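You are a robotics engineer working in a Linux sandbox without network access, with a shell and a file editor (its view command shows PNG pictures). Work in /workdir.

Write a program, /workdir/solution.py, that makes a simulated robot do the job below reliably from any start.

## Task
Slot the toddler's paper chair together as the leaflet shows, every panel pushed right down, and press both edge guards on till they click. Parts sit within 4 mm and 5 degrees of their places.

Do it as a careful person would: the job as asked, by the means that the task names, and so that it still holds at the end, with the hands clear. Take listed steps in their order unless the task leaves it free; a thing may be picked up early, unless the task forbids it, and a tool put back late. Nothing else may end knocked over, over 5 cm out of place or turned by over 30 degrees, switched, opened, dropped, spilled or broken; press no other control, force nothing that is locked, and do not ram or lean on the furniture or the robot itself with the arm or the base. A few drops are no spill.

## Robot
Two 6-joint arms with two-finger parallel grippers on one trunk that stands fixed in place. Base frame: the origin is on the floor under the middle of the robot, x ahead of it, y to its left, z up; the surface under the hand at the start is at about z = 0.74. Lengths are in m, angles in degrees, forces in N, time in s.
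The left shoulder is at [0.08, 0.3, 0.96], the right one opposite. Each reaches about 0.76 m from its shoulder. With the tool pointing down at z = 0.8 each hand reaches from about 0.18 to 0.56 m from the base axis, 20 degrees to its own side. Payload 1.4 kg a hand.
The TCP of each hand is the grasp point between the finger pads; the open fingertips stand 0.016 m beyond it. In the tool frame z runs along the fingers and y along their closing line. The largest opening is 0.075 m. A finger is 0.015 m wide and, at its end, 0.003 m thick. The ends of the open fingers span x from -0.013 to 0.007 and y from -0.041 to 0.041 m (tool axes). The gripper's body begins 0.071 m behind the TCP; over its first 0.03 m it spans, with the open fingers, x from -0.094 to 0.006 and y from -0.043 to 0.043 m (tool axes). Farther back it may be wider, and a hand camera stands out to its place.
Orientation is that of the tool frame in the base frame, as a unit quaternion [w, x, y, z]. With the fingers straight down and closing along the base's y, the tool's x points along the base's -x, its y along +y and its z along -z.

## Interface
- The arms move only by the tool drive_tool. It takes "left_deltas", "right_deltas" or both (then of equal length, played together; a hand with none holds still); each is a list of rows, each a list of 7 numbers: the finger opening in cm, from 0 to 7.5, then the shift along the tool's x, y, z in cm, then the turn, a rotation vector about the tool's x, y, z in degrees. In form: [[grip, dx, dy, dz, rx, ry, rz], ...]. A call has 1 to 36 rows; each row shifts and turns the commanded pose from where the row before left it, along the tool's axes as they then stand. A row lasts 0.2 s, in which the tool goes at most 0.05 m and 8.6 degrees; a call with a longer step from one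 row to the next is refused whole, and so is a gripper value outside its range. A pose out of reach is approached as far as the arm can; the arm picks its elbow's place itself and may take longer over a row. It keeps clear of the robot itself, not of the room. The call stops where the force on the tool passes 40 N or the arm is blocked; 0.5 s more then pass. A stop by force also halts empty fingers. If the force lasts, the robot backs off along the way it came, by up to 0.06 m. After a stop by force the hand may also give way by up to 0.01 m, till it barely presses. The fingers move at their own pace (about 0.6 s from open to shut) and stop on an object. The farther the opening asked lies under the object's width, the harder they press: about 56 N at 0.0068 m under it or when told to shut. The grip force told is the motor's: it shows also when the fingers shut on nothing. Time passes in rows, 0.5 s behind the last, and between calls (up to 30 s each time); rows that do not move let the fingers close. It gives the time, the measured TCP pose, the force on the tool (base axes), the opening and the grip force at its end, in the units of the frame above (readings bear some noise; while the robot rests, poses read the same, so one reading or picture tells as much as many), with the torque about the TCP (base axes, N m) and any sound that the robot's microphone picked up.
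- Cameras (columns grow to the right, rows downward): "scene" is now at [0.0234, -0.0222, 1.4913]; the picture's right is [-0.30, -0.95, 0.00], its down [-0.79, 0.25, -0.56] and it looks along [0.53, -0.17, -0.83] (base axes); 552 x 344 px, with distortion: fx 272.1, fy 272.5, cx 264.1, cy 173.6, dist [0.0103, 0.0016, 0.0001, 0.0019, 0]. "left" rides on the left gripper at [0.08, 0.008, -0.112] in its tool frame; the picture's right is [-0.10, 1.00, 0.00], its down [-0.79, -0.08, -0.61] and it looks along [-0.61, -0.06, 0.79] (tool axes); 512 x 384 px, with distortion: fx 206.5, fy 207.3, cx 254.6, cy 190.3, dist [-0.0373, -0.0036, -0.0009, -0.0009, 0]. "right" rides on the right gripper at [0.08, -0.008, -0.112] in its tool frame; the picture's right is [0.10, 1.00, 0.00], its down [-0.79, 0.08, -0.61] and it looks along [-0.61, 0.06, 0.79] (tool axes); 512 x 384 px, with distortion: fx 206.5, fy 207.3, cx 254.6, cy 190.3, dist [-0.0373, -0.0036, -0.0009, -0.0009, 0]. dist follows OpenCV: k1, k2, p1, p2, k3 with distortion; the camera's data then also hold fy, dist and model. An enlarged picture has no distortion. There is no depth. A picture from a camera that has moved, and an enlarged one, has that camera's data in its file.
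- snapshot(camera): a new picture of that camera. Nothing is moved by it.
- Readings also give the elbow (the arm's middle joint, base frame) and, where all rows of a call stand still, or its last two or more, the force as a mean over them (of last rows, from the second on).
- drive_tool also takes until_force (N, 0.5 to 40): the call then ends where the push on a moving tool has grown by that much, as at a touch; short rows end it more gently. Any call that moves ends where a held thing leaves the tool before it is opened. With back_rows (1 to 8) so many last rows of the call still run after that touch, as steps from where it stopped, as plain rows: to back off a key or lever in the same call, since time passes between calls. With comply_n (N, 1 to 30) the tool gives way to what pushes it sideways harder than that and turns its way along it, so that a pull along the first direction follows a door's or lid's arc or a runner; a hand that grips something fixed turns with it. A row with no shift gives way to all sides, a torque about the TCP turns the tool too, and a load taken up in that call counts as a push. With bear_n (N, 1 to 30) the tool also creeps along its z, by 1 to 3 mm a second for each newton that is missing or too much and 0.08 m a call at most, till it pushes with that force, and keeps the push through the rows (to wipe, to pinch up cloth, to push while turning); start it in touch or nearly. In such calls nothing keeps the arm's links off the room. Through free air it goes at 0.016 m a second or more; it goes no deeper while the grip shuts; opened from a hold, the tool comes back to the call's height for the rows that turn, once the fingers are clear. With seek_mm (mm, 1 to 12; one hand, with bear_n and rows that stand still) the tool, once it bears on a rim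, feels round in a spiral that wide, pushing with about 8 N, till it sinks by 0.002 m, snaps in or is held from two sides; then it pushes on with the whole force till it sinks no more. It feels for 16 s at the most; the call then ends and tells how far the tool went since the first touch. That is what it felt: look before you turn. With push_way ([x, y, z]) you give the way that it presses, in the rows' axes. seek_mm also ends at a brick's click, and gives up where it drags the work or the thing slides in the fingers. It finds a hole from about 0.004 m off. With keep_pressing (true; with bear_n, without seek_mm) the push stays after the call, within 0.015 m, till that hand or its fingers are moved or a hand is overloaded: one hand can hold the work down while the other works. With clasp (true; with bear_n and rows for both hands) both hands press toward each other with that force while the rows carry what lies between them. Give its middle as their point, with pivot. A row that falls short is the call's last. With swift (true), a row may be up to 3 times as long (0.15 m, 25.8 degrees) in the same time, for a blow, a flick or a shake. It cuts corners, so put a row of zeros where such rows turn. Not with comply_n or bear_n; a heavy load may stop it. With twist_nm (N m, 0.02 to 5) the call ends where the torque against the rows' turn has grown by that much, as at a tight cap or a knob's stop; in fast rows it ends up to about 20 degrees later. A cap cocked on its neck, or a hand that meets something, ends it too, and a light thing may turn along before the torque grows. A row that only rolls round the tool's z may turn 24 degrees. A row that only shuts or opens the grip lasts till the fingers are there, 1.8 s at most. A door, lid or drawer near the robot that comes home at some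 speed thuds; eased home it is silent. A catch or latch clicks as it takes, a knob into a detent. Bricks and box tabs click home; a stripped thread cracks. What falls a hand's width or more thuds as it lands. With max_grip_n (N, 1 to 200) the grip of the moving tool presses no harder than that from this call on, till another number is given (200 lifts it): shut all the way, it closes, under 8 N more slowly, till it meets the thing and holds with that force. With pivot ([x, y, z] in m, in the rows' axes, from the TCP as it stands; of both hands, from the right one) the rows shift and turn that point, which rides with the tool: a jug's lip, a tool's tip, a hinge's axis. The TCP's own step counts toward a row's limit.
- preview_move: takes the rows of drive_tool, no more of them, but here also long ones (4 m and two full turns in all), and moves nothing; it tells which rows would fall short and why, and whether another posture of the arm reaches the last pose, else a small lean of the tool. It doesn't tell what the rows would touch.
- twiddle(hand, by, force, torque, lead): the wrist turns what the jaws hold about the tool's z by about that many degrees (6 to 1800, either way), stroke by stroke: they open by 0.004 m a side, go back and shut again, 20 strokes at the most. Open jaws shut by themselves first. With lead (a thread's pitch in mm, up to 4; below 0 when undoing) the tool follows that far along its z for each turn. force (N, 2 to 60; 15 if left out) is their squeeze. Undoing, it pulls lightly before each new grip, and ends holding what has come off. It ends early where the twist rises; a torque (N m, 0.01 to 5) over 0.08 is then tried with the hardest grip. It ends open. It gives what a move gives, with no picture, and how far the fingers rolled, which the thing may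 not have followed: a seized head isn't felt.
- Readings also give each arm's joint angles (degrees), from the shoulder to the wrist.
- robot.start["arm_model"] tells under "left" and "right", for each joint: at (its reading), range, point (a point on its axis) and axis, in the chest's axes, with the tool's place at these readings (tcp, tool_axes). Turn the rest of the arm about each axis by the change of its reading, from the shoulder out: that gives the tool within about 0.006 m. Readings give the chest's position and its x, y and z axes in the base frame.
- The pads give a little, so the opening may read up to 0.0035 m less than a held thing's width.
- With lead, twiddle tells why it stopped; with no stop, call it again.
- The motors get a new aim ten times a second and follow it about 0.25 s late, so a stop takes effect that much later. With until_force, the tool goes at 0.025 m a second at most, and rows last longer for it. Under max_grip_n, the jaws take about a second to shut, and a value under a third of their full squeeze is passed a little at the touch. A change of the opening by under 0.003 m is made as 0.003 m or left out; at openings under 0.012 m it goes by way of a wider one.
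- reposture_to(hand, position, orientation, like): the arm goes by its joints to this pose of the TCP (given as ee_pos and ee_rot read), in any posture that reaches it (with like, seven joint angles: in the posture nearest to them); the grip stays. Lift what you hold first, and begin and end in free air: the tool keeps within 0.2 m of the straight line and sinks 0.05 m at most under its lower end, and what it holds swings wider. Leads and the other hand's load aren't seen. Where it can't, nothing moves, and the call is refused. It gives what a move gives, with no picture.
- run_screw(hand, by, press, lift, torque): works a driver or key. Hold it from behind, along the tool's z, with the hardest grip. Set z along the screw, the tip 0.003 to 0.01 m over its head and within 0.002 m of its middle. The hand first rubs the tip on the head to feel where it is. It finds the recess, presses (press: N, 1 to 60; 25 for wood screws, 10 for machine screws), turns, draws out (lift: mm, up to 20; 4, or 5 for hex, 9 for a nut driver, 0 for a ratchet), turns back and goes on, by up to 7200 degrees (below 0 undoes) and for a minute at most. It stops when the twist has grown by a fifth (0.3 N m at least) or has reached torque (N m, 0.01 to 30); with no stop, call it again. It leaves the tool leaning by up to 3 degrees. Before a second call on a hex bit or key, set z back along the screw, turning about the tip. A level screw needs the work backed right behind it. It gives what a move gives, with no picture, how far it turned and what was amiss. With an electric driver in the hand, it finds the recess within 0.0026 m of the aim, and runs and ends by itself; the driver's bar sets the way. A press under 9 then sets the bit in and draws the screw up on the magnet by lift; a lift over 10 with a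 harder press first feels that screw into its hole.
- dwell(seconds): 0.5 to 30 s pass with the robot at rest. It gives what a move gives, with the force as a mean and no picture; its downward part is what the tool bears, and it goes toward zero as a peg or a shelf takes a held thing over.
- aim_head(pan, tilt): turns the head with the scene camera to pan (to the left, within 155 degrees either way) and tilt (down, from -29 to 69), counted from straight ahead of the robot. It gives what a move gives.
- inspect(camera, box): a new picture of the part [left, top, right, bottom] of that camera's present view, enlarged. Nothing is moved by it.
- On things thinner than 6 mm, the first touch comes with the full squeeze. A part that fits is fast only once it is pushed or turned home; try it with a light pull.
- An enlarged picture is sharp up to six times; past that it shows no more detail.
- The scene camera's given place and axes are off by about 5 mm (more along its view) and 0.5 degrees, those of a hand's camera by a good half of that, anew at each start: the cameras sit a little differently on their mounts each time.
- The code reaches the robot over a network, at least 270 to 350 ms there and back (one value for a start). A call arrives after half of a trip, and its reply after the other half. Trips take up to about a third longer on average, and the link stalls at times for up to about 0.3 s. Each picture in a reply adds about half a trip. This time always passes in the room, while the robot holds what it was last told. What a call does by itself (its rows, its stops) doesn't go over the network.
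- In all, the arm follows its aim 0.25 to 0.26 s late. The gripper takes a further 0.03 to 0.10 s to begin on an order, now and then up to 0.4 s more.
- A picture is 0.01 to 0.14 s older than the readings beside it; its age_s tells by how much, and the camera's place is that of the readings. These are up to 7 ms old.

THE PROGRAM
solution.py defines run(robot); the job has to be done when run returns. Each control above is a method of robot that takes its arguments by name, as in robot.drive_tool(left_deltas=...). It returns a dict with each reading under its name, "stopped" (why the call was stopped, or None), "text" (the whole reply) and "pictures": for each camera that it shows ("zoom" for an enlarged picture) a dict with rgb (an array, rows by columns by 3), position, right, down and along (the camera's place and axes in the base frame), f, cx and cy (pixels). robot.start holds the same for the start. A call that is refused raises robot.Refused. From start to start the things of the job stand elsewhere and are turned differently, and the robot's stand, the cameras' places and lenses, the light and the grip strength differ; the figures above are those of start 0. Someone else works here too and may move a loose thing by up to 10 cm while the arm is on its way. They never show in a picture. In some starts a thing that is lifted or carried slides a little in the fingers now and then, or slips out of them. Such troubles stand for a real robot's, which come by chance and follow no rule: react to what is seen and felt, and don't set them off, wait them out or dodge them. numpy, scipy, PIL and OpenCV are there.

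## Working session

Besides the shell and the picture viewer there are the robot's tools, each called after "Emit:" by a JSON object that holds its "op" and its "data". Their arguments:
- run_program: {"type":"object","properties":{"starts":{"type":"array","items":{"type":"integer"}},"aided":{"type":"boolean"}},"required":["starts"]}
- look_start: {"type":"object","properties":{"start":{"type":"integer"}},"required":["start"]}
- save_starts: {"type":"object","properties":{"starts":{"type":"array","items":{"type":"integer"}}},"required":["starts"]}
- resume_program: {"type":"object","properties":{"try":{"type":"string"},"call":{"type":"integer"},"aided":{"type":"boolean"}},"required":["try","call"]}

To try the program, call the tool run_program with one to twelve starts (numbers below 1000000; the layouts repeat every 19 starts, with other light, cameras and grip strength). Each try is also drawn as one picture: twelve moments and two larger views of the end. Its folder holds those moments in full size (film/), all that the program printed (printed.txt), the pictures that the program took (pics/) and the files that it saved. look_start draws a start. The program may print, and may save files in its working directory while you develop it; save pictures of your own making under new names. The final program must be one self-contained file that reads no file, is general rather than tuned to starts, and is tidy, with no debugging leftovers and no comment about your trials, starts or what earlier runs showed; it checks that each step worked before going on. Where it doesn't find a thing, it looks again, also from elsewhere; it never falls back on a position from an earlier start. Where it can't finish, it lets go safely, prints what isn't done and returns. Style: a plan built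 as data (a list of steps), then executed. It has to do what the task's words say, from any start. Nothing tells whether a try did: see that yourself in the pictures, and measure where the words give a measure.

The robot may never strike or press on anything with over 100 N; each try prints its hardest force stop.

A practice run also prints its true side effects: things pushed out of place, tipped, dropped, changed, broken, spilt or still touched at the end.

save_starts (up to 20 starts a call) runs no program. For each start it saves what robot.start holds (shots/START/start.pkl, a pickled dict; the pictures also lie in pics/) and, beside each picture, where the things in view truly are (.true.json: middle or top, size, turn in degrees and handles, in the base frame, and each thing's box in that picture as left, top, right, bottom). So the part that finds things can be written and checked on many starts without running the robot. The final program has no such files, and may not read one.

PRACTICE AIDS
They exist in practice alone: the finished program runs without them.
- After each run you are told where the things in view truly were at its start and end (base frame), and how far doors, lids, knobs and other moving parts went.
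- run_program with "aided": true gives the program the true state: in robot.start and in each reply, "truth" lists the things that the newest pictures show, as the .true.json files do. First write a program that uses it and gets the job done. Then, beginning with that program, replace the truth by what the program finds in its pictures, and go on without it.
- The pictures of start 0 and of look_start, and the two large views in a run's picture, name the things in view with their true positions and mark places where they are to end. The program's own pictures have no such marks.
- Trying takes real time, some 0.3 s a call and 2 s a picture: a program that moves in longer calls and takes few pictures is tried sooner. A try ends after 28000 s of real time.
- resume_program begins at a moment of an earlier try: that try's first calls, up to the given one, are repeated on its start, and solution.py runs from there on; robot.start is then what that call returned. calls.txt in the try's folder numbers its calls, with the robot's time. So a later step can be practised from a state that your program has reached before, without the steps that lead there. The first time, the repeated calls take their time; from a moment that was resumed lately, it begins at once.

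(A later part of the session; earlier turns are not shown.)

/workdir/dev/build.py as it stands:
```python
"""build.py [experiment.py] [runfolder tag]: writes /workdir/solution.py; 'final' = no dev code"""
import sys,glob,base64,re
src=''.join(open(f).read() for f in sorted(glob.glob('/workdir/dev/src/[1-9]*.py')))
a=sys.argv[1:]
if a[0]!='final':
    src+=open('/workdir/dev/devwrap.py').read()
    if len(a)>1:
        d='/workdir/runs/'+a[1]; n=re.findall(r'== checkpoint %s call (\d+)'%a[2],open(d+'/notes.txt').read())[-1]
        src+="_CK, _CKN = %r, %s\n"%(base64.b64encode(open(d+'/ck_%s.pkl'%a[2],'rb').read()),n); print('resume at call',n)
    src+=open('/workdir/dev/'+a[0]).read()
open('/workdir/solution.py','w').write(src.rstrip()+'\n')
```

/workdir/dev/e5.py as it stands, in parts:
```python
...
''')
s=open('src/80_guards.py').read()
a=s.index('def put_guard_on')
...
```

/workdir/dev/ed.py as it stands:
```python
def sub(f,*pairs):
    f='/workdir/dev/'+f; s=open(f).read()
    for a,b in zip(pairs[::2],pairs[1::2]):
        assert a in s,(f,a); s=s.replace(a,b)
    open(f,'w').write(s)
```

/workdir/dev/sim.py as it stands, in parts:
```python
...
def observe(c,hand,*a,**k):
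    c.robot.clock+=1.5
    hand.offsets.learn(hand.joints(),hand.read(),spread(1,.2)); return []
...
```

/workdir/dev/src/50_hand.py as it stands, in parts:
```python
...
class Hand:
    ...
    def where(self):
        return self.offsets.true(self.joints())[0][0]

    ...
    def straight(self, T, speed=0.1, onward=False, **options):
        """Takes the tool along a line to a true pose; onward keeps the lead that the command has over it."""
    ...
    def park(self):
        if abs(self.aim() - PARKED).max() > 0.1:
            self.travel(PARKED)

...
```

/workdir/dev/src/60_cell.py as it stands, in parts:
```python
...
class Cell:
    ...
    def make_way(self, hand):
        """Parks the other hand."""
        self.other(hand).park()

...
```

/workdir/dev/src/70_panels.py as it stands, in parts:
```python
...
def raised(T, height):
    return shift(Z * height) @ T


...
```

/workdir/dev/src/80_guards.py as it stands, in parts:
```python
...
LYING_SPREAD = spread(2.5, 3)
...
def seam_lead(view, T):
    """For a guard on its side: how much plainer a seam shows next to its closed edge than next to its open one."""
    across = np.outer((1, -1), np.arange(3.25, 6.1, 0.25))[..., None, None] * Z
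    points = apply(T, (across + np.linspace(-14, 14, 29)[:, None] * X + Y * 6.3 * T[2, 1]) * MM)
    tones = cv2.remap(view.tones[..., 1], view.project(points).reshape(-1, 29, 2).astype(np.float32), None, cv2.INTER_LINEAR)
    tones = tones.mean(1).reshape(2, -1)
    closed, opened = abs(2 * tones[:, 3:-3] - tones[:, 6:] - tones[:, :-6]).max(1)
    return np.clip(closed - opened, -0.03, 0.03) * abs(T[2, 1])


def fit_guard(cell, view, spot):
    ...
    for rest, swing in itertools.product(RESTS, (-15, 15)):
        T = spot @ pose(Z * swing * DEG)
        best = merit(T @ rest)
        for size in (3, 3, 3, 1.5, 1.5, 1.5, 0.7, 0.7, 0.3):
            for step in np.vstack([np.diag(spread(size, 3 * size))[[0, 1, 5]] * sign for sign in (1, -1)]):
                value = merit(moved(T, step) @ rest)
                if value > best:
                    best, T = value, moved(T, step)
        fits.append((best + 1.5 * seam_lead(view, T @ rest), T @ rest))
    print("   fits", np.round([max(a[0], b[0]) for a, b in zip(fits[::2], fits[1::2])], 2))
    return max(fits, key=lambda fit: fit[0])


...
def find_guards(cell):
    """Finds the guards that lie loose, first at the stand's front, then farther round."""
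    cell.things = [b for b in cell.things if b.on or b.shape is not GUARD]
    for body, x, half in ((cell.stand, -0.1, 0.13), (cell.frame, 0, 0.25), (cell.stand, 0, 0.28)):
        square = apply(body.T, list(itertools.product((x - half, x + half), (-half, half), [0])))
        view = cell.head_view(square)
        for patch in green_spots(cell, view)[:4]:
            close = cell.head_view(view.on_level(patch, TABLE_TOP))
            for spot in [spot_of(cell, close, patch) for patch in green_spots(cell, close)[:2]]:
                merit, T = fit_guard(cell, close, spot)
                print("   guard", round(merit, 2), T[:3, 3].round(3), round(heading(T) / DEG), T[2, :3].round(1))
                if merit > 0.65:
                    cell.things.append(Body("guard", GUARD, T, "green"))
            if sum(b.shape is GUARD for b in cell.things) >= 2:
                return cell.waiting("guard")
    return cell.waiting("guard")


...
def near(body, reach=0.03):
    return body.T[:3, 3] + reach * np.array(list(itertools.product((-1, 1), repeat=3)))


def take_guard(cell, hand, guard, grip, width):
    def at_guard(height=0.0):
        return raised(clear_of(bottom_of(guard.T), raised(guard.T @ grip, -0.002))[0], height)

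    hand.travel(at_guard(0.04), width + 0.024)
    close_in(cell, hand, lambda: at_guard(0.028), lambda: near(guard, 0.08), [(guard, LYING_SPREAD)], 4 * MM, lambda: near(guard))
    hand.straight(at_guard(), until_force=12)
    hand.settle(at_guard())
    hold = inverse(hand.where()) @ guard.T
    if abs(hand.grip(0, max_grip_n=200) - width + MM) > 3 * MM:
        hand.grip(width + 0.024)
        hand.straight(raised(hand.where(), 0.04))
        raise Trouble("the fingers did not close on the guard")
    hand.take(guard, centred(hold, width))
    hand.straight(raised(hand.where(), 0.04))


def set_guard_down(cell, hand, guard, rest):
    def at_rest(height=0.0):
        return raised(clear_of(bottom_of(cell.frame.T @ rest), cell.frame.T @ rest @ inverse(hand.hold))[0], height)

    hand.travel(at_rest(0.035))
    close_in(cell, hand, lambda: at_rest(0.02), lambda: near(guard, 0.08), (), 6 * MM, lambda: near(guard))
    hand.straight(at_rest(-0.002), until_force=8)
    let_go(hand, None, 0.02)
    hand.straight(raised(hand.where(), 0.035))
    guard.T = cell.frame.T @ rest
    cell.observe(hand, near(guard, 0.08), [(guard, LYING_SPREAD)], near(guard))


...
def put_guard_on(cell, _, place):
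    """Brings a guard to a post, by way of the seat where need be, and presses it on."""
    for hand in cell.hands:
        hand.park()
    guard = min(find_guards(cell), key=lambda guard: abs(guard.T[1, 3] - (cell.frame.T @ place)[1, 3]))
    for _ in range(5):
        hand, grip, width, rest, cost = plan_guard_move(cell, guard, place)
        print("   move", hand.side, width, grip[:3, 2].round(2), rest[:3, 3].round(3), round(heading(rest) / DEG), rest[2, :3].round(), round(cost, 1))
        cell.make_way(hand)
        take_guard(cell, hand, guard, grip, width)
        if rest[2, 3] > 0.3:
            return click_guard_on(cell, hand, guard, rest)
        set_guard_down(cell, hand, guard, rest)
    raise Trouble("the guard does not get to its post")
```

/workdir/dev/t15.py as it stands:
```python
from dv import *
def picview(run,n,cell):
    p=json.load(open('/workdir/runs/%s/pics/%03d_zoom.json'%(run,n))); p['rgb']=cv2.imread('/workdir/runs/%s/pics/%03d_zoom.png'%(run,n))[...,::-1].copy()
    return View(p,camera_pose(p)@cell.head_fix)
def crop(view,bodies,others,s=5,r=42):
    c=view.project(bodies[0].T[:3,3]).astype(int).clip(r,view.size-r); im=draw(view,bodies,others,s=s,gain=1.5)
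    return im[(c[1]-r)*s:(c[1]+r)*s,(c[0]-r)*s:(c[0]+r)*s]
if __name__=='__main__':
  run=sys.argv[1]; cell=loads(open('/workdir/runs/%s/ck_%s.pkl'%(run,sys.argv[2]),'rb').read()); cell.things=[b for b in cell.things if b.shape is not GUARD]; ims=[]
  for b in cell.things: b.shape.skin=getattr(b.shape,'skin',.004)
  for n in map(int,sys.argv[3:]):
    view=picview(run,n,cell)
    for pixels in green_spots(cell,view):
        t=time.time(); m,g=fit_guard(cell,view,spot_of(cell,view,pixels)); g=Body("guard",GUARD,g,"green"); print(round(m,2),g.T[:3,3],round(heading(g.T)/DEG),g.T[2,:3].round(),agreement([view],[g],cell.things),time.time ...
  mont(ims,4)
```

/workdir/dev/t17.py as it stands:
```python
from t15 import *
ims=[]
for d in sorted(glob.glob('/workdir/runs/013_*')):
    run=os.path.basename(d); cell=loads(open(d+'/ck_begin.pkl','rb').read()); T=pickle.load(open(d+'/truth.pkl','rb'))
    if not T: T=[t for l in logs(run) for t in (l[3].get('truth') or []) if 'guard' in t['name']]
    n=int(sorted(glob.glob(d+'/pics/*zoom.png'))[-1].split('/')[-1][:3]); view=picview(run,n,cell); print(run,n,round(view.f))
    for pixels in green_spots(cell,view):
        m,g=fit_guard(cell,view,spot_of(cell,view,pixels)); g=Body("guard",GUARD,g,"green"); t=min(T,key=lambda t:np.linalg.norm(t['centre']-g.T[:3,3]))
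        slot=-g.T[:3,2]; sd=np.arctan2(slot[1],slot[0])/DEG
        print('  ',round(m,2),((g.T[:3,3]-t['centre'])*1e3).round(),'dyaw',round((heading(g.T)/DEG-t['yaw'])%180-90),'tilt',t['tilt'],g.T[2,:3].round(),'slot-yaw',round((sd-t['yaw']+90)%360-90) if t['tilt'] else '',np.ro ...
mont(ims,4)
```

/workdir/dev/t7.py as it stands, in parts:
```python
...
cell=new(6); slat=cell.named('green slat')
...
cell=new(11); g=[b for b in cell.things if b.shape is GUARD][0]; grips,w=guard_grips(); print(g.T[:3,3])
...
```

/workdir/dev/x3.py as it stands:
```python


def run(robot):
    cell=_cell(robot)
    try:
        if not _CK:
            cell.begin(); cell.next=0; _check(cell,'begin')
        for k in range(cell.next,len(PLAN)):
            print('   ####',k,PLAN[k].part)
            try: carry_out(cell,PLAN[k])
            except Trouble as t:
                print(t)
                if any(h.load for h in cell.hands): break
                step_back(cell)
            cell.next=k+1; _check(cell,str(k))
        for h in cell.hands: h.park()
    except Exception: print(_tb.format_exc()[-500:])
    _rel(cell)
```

View /workdir/pics/m.png

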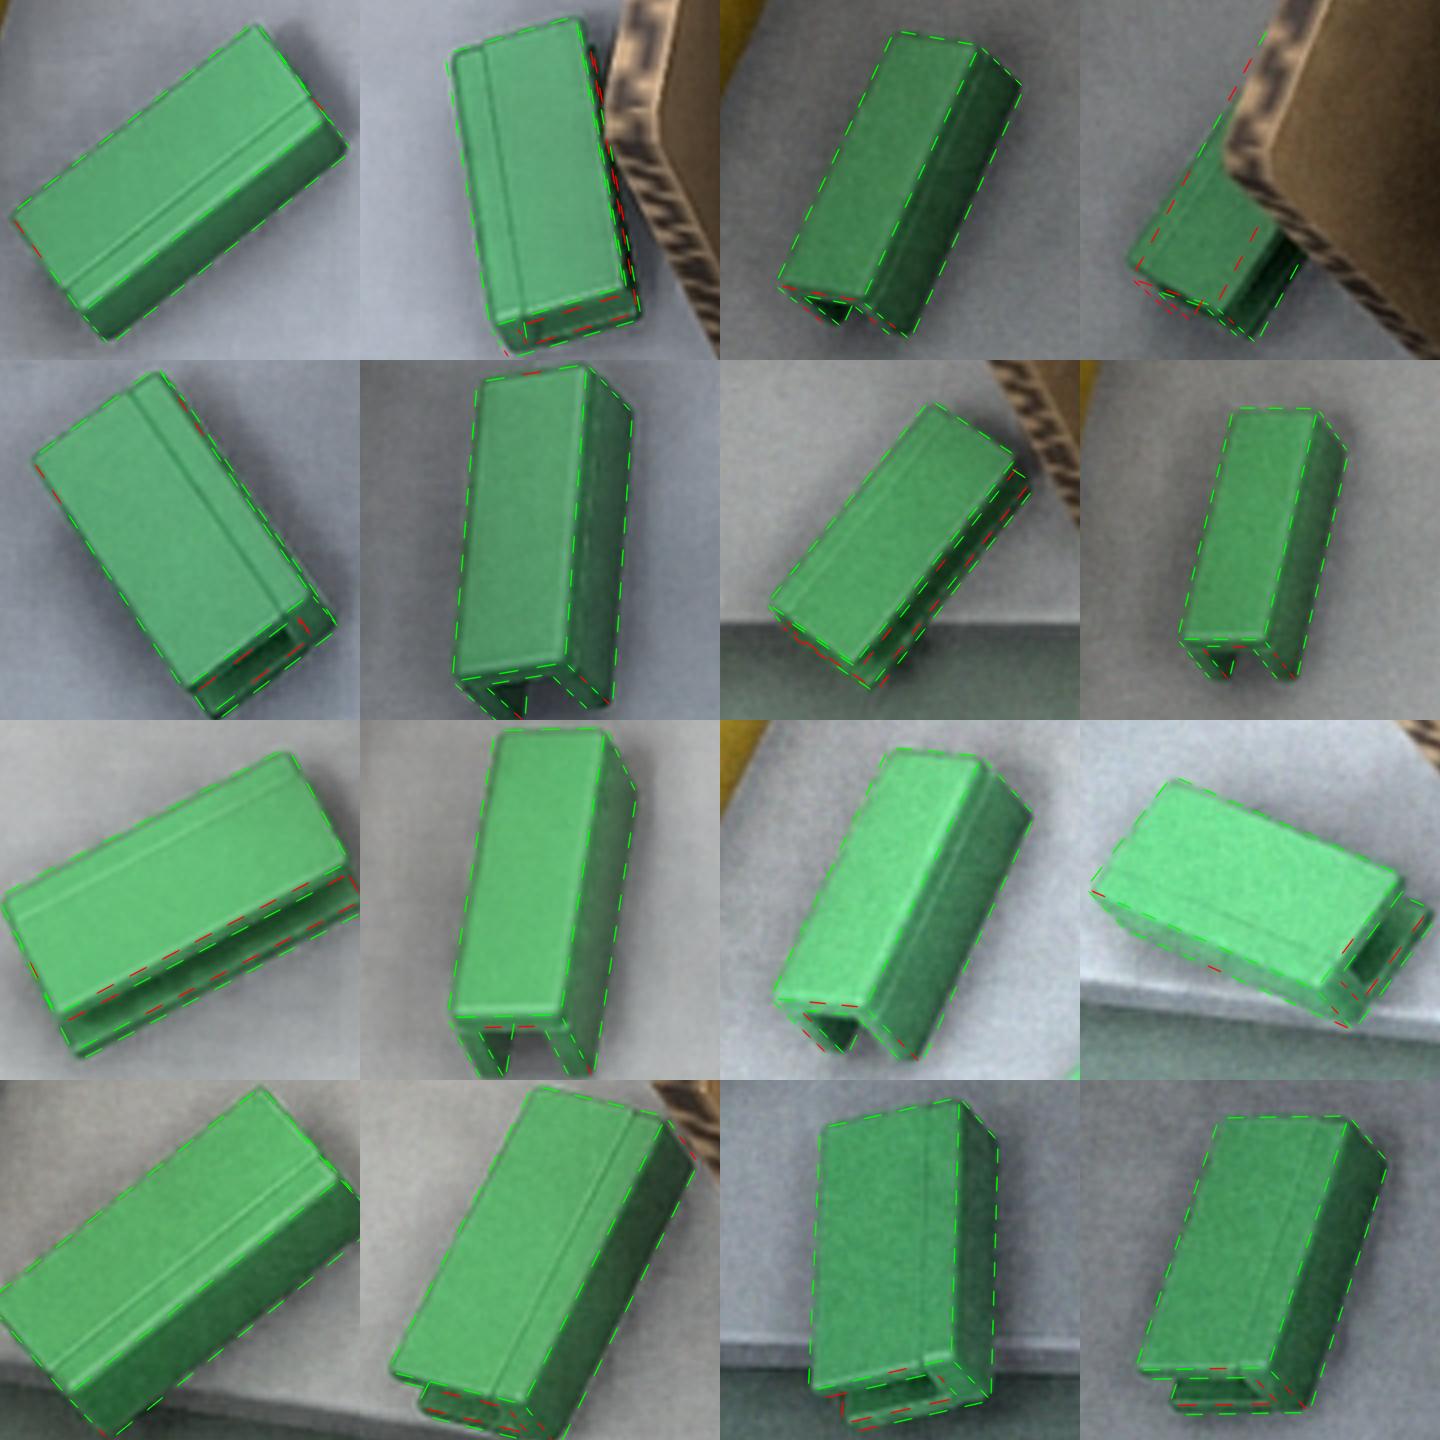

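```bash
cd /workdir/dev; python3 - <<'E'
from ed import sub
sub('src/80_guards.py',
'''    """For a guard on its side: how much plainer a seam shows next to its closed edge than next to its open one."""''',
'''    """For a guard on its side: how much plainer a seam shows next to its closed edge, where it belongs, than opposite."""''',
'return np.clip(closed - opened, -0.03, 0.03) * abs(T[2, 1])','return (closed - opened) * abs(T[2, 1])',
'best + 1.5 * seam_lead(view, T @ rest)','best + 4 * np.clip(seam_lead(view, T @ rest), -0.03, 0)',
'if merit > 0.65:','if merit > 0.72:',
'''    hand.straight(raised(hand.where(), 0.035))
    guard.T = cell.frame.T @ rest
    cell.observe(hand, near(guard, 0.08), [(guard, LYING_SPREAD)], near(guard))
''','''    hand.straight(raised(hand.where(), 0.035))
''',
'''    for hand in cell.hands:
        hand.park()
    guard = min(find_guards(cell), key=lambda guard: abs(guard.T[1, 3] - (cell.frame.T @ place)[1, 3]))
    for _ in range(5):
        hand, grip''','''    for _ in range(5):
        for hand in cell.hands:
            hand.park()
        guard = min(find_guards(cell), key=lambda guard: np.linalg.norm((guard.T - cell.frame.T @ place)[1:3, 3]))
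        hand, grip''',
'''        cell.make_way(hand)
        take_guard''','''        take_guard''')
E
python3 t15.py 011_start24 13 370 372 | grep fits; python3 build.py x3.py; cat t6.py; timeout 550 python3 t6.py 14 x3.py 2>&1 | tail -25
```

```text
   fits [0.71 0.87 0.84 0.48]
   fits [0.86 0.66 0.78 0.51]
   fits [0.7  0.89 0.82 0.46]
   fits [0.88 0.66 0.79 0.52]
from sim import *
dv.find_guards=lambda c:c.waiting("guard"); dv._check=lambda *a:None; dv._rel=lambda c:None
n=int(sys.argv[1]); dv._cell=lambda r:new(n); dv._layout=lambda r:n%19
exec(open(sys.argv[2]).read(),dv.__dict__); dv.run(None)
   edge grip 12.0 [ 0.    -0.003  0.001] [ 0.    0.98 -0.17]
   lowered 71 [-0.  0. 71. -0. -0. -0.]
   lowered 44 [-0.  0. 44. -0.  0. -0.]
   loose [ 0.  0. 18. -0.  0. -0.]
   seated 1 [0. 0. 0. 0. 0. 0.]
   #### 13 guard
   move left 0.036 [ 0.    0.98 -0.17] [-0.115 -0.09   0.168] -140 [0. 0. 1.] 6.9
   move right 0.013 [-0.77  0.   -0.64] [ 0.132 -0.12   0.338] 180 [0. 0. 1.] 4.2
   press 0.018 [-0.  0. 18.  0. -0. -0.] [-0.1, -0.4, 0.7] [-0. -0.  0. -0. -0. -0.] [-0.1 -0.4 -0.3 -0.1  0.1 -0. ] False
   press 0.002 [ 0.  0.  2. -0. -0. -0.] [-0.1, -0.4, 0.7] [-0.  0.  0. -0. -0. -0.] [-0.1 -0.4 -0.3 -0.1  0.1 -0. ] False
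   press 3 None [  7.9   2.3 -19.1   1.7  -4.    0.4] [-0.1, -0.4, 0.7] [-0. -0.  0. -0. -0. -0.] [-0.1 -0.4 -0.2 -0.1  0.1 -0. ] False
   press 6 None [ 16.7   5.1 -39.1   3.3  -8.    0.7] [-0.1, -0.4, 0.7] [-0.  0.  0. -0. -0. -0.] [-0.1 -0.4 -0.2 -0.   0.1 -0. ] False
   press 0 [-0.  0.  2.  0. -0.  0.] [-0.1, -0.4, 0.7] [-0.  0.  0. -0. -0. -0.] [-0.1 -0.4 -0.3 -0.1  0.1 -0. ] False
   press seen [-0.  0.  2.  0. -0.  0.] [-0.1, -0.4, 0.7] [-0.  0.  0. -0. -0. -0.] [-0.1 -0.4 -0.3 -0.1  0.1 -0. ] False
   press left [-0.  0.  2.  0. -0.  0.] [-0.1, -0.4, 0.7] [-0. -0.  0. -0. -0. -0.] [-0.1 -0.4 -0.3 -0.1  0.1 -0. ] False
   #### 14 guard
   move left 0.036 [ 0.    0.87 -0.5 ] [-0.115  0.03   0.168] -100 [0. 0. 1.] 6.9
   move left 0.013 [ 0.77  0.   -0.64] [0.132 0.12  0.338] 0 [0. 0. 1.] 4.2
   press 0.018 [ 0.  0. 18. -0. -0. -0.] [0.5, 1.1, 0.2] [-0.  0. -0.  0. -0.  0.] [-0.6 -0.1 -0.1 -0.   0.2 -0.1] False
   press 0.002 [-0.  0.  2.  0. -0. -0.] [0.5, 1.1, 0.2] [-0.  0. -0.  0. -0.  0.] [-0.6 -0.1 -0.1 -0.   0.2 -0.1] False
   press 3 None [ -8.4   2.  -19.5   1.4   4.2  -0.3] [0.5, 1.1, 0.2] [-0.  0. -0.  0. -0.  0.] [-0.6 -0.1 -0.1 -0.   0.2 -0. ] False
   press 6 None [-17.9   4.5 -39.9   2.7   8.3  -0.6] [0.5, 1.1, 0.2] [-0.  0. -0.  0. -0.  0.] [-0.6 -0.1 -0.1 -0.   0.2 -0. ] False
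   press 0 [ 0.  0.  2. -0. -0. -0.] [0.5, 1.1, 0.2] [-0.  0. -0.  0. -0.  0.] [-0.6 -0.1 -0.1 -0.   0.2 -0.1] False
   press seen [ 0.  0.  2. -0. -0. -0.] [0.5, 1.1, 0.2] [-0.  0. -0.  0. -0.  0.] [-0.6 -0.1 -0.1 -0.   0.2 -0.1] False
   press left [ 0.  0.  2. -0. -0. -0.] [0.5, 1.1, 0.2] [-0.  0. -0.  0. -0.  0.] [-0.6 -0.1 -0.1 -0.   0.2 -0.1] False
```

```bash
cd /workdir/dev; python3 build.py x3.py
```

```text
(no output)
```

Emit:
{"op": "run_program", "data": {"starts": [39,41,45,52], "aided": true}}

```text
start 39: the program ran to its end; ended at 965 s after 631 calls; force stops 0; side effects: tc guard1 on the floor; picture: runs/014_start39/film.png
truly, at the start (base frame, m): toddler chair frame middle [0.572, -0.097, 0.912], turned -111.0 degrees; slotted cross bar middle [0.54, 0.154, 0.794], turned -3.0 degrees; slotted cross bar middle [0.538, 0.12, 0.794], turned -3.0 degrees; seat rib middle [0.586, 0.254, 0.784], turned -3.0 degrees; seat rib middle [0.584, 0.22, 0.784], turned -3.0 degrees; seat rib middle [0.582, 0.186, 0.784], turned -3.0 degrees; back slat middle [0.55, 0.324, 0.775], turned -3.0 degrees; back slat middle [0.548, 0.29, 0.775], turned -3.0 degrees; back slat middle [0.552, 0.358, 0.775], turned -3.0 degrees; seat channel middle [0.548, -0.308, 0.771], turned 2.0 degrees; seat channel middle [0.564, -0.415, 0.775], turned -1.0 degrees; seat channel middle [0.563, -0.487, 0.775], turned -1.0 degrees; seat channel middle [0.562, -0.559, 0.775], turned -1.0 degrees; edge guard middle [0.426, 0.259, 0.757], turned -93.0 degrees; edge guard middle [0.423, 0.211, 0.757], turned -93.0 degrees; panel stand middle [0.545, 0.239, 0.752], turned -93.0 degrees
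truly, at the end (base frame, m): toddler chair frame middle [0.421, -0.074, 0.912], turned -84.0 degrees; seat rib middle [0.38, -0.019, 0.859], turned 6.0 degrees; seat rib middle [0.387, -0.078, 0.859], turned 6.0 degrees; seat rib middle [0.394, -0.138, 0.859], turned 6.0 degrees; back slat middle [0.504, -0.064, 0.936], turned -84.0 degrees; back slat middle [0.525, -0.064, 0.99], turned -84.0 degrees; back slat middle [0.549, -0.061, 1.087], turned -84.0 degrees; seat channel middle [0.312, -0.086, 0.873], turned 96.0 degrees; seat channel middle [0.362, -0.081, 0.873], turned 96.0 degrees; seat channel middle [0.411, -0.076, 0.874], turned 96.0 degrees; seat channel middle [0.462, -0.071, 0.874], turned 96.0 degrees; edge guard middle [0.426, 0.259, 0.757], turned -93.0 degrees; edge guard middle [-0.32, 0.087, 0.008], turned -39.0 degrees
right rib: the right rib is not where it was
red slat: the red slat is not in its place
red slat: the red slat is not found
red slat: the red slat is not found
gave up on the red slat
guard: the guard is not where it was
guard: the guard is not where it was
guard: the guard is not where it was
gave up on the guard
TRUE in place 9 worst 2.0 ; off: ['k slat [129   0 347] 0 90', ' guard [-720  238 -732] -45 180']

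start 41: the program ran to its end; ended at 1070 s after 730 calls; force stops 0; side effects: tc rack tipped; tc rack on the floor; tc guard0 on the floor; tc frame is still touched; picture: runs/014_start41/film.png
truly, at the start (base frame, m): toddler chair frame middle [0.374, 0.083, 0.912], turned -83.0 degrees; slotted cross bar middle [0.364, 0.33, 0.794], turned -2.0 degrees; slotted cross bar middle [0.363, 0.296, 0.794], turned -2.0 degrees; seat rib middle [0.406, 0.431, 0.784], turned -2.0 degrees; seat rib middle [0.405, 0.397, 0.784], turned -2.0 degrees; seat rib middle [0.404, 0.363, 0.784], turned -2.0 degrees; back slat middle [0.368, 0.5, 0.775], turned -2.0 degrees; back slat middle [0.367, 0.466, 0.775], turned -2.0 degrees; back slat middle [0.369, 0.534, 0.775], turned -2.0 degrees; seat channel middle [0.379, -0.115, 0.775], turned 0.0 degrees; seat channel middle [0.379, -0.187, 0.775], turned 0.0 degrees; seat channel middle [0.379, -0.259, 0.775], turned 0.0 degrees; seat channel middle [0.379, -0.331, 0.775], turned 0.0 degrees; edge guard middle [0.236, 0.43, 0.755], turned -98.0 degrees; edge guard middle [0.245, 0.383, 0.757], turned -92.0 degrees; seat board middle [0.379, -0.223, 0.744], turned -90.0 degrees
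truly, at the end (base frame, m): toddler chair frame middle [0.374, 0.482, 0.915], turned 83.0 degrees; slotted cross bar middle [0.483, 0.468, 0.852], turned 83.0 degrees; slotted cross bar middle [0.333, 0.486, 0.852], turned 84.0 degrees; back slat middle [0.371, 0.325, 0.743], turned -18.0 degrees; back slat middle [0.269, 0.497, 0.993], turned 83.0 degrees; back slat middle [0.572, 0.116, 0.743], turned -77.0 degrees; seat channel middle [0.482, 0.469, 0.876], turned -97.0 degrees; seat channel middle [0.433, 0.475, 0.876], turned -97.0 degrees; seat channel middle [0.383, 0.481, 0.876], turned -96.0 degrees; seat channel middle [0.334, 0.487, 0.876], turned -97.0 degrees; edge guard middle [0.247, 0.65, 0.746], turned -75.0 degrees
green slat: the left hand's camera does not show what it should
green slat: the green slat does not go right down
green slat: the green slat does not go right down
gave up on the green slat
red slat: the red slat is not in its place
red slat: the red slat is not found
red slat: the red slat is not found
gave up on the red slat
guard: the guard is not found
guard: the frame is not found
guard: the frame is not found
gave up on the guard
.py", line 1117, in survey
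    self.find_furniture()
    ~~~~~~~~~~~~~~~~~~~^^
  File "solution.py", line 1082, in find_furniture
    views = [self.find(self.frame, np.arange(0.28, 0.7, 0.008), np.arange(-0.28, 0.3, 0.008), np.arange(-42, 43, 3))]
             ~~~~~~~~~^^^^^^^^^^^^^^^^^^^^^^^^^^^^^^^^^^^^^^^^^^^^^^^^^^^^^^^^^^^^^^^^^^^^^^^^^^^^^^^^^^^^^^^^^^^^^^
  File "solution.py", line 1078, in find
    raise Trouble(f"the {body.name} is not found")
<run_path>.Trouble: the frame is not found

TRUE in place 8 worst 3.4 ; off: ['k slat [-16 156   3] -11 90', 'k slat [106  -2 253] 0 1', 'k slat [-241  339    3] 20 90', ' guard [ 147 -151    6] 22 90']

start 45: the program ran to its end; ended at 936 s after 590 calls; force stops 0; side effects: tc guard1 on the floor; picture: runs/014_start45/film.png
truly, at the start (base frame, m): toddler chair frame middle [0.448, -0.05, 0.912], turned -92.0 degrees; slotted cross bar middle [0.44, 0.18, 0.794], turned 0.0 degrees; slotted cross bar middle [0.44, 0.146, 0.794], turned 0.0 degrees; seat rib middle [0.48, 0.282, 0.784], turned 0.0 degrees; seat rib middle [0.48, 0.248, 0.784], turned 0.0 degrees; seat rib middle [0.48, 0.214, 0.784], turned 0.0 degrees; back slat middle [0.44, 0.35, 0.775], turned 0.0 degrees; back slat middle [0.44, 0.316, 0.775], turned 0.0 degrees; back slat middle [0.44, 0.384, 0.775], turned 0.0 degrees; seat channel middle [0.425, -0.264, 0.775], turned 4.0 degrees; seat channel middle [0.43, -0.336, 0.775], turned 4.0 degrees; seat channel middle [0.436, -0.408, 0.775], turned 4.0 degrees; seat channel middle [0.408, -0.526, 0.774], turned -154.0 degrees; edge guard middle [0.32, 0.278, 0.757], turned -90.0 degrees; edge guard middle [0.294, 0.21, 0.755], turned 171.0 degrees; panel stand middle [0.44, 0.265, 0.752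], turned -90.0 degrees
truly, at the end (base frame, m): toddler chair frame middle [0.404, -0.04, 0.912], turned -89.0 degrees; slotted cross bar middle [0.296, -0.041, 0.849], turned -89.0 degrees; slotted cross bar middle [0.447, -0.039, 0.849], turned -89.0 degrees; seat rib middle [0.37, 0.019, 0.859], turned 1.0 degrees; seat rib middle [0.371, -0.041, 0.859], turned 1.0 degrees; seat rib middle [0.372, -0.101, 0.859], turned 1.0 degrees; back slat middle [0.489, -0.033, 0.952], turned -89.0 degrees; back slat middle [0.716, -0.22, 0.743], turned 47.0 degrees; back slat middle [0.533, -0.046, 1.06], turned -89.0 degrees; seat channel middle [0.295, -0.043, 0.874], turned 91.0 degrees; seat channel middle [0.345, -0.041, 0.874], turned 91.0 degrees; seat channel middle [0.395, -0.04, 0.874], turned 91.0 degrees; seat channel middle [0.446, -0.04, 0.874], turned -89.0 degrees; edge guard middle [0.32, 0.277, 0.757], turned -90.0 degrees; seat board middle [0.433, -0.372, 0.744], turned -86.0 degrees; orange t-shirt middle [0.571, 0.668, 0.776], its own corners (two of the hem, then the upper outer ends) [[0.575, 0.589, 0.745], [0.567, 0.661, 0.745], [0.669, 0.717, 0.745], [0.494, 0.613, 0.745]], the middle of its top edge [0.593, 0.752, 0.749], 20% lying open
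channel: the channel is not where it was
yellow slat: the frame is not where it was
yellow slat: the yellow slat is not in its place
yellow slat: the yellow slat is not found
gave up on the yellow slat
red slat: the right hand's camera does not show what it should
guard: the left hand's camera does not show what it should
guard: the guard is not where it was
guard: the guard is not where it was
gave up on the guard
TRUE in place 9 worst 1.5 ; off: ['k slat [ 85   6 212] 0 0', 'k slat [ 309 -185    3] -44 90', 'k slat [129  -8 320] 0 0']

start 52: the program ran to its end; ended at 715 s after 499 calls; force stops 0; side effects: none; picture: runs/014_start52/film.png
truly, at the start (base frame, m): toddler chair frame middle [0.496, 0.012, 0.912], turned -91.0 degrees; slotted cross bar middle [0.485, 0.243, 0.794], turned -9.0 degrees; slotted cross bar middle [0.48, 0.21, 0.794], turned -9.0 degrees; seat rib middle [0.54, 0.338, 0.784], turned -9.0 degrees; seat rib middle [0.535, 0.304, 0.784], turned -9.0 degrees; seat rib middle [0.53, 0.271, 0.784], turned -9.0 degrees; back slat middle [0.511, 0.411, 0.775], turned -9.0 degrees; back slat middle [0.506, 0.378, 0.775], turned -9.0 degrees; back slat middle [0.517, 0.445, 0.775], turned -9.0 degrees; seat channel middle [0.531, -0.22, 0.771], turned 175.0 degrees; seat channel middle [0.497, -0.322, 0.775], turned 0.0 degrees; seat channel middle [0.497, -0.394, 0.775], turned 0.0 degrees; seat channel middle [0.497, -0.466, 0.775], turned 0.0 degrees; edge guard middle [0.359, 0.363, 0.755], turned 88.0 degrees; edge guard middle [0.357, 0.308, 0.755], turned 80.0 degrees; seat board middle [0.497, -0.358, 0.744], turned -90.0 degrees
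truly, at the end (base frame, m): toddler chair frame middle [0.433, 0.014, 0.912], turned -90.0 degrees; slotted cross bar middle [0.475, 0.014, 0.849], turned -90.0 degrees; seat rib middle [0.4, 0.074, 0.859], turned 0.0 degrees; seat rib middle [0.399, 0.014, 0.859], turned 0.0 degrees; seat rib middle [0.399, -0.046, 0.859], turned 0.0 degrees; back slat middle [0.516, 0.015, 0.936], turned -90.0 degrees; back slat middle [0.538, 0.013, 0.99], turned -90.0 degrees; back slat middle [0.668, 0.019, 0.743], turned -85.0 degrees; seat channel middle [0.325, 0.014, 0.874], turned -90.0 degrees; seat channel middle [0.374, 0.015, 0.874], turned 89.0 degrees; seat channel middle [0.424, 0.015, 0.874], turned 90.0 degrees; seat channel middle [0.474, 0.014, 0.874], turned 90.0 degrees; edge guard middle [0.359, 0.361, 0.755], turned 88.0 degrees; edge guard middle [0.356, 0.306, 0.755], turned 80.0 degrees
red slat: the red slat is not in its place
red slat: the stand is not found
red slat: the stand is not found
gave up on the red slat
 line 1083, in find_furniture
    views.append(self.find(self.stand, np.arange(0.26, 0.7, 0.01), self.frame.T[1, 3] + np.arange(0.22, 0.5, 0.006),
                 ~~~~~~~~~^^^^^^^^^^^^^^^^^^^^^^^^^^^^^^^^^^^^^^^^^^^^^^^^^^^^^^^^^^^^^^^^^^^^^^^^^^^^^^^^^^^^^^^^^^
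                           np.arange(-27, 28, 3)))
                           ^^^^^^^^^^^^^^^^^^^^^^
  File "solution.py", line 1078, in find
    raise Trouble(f"the {body.name} is not found")
<run_path>.Trouble: the stand is not found

TRUE in place 10 worst 1.2 ; off: ['k slat [235   5   3] 5 90', ' guard [-74 347  15] -2 90', ' guard [-77 292  15] -10 90']
```

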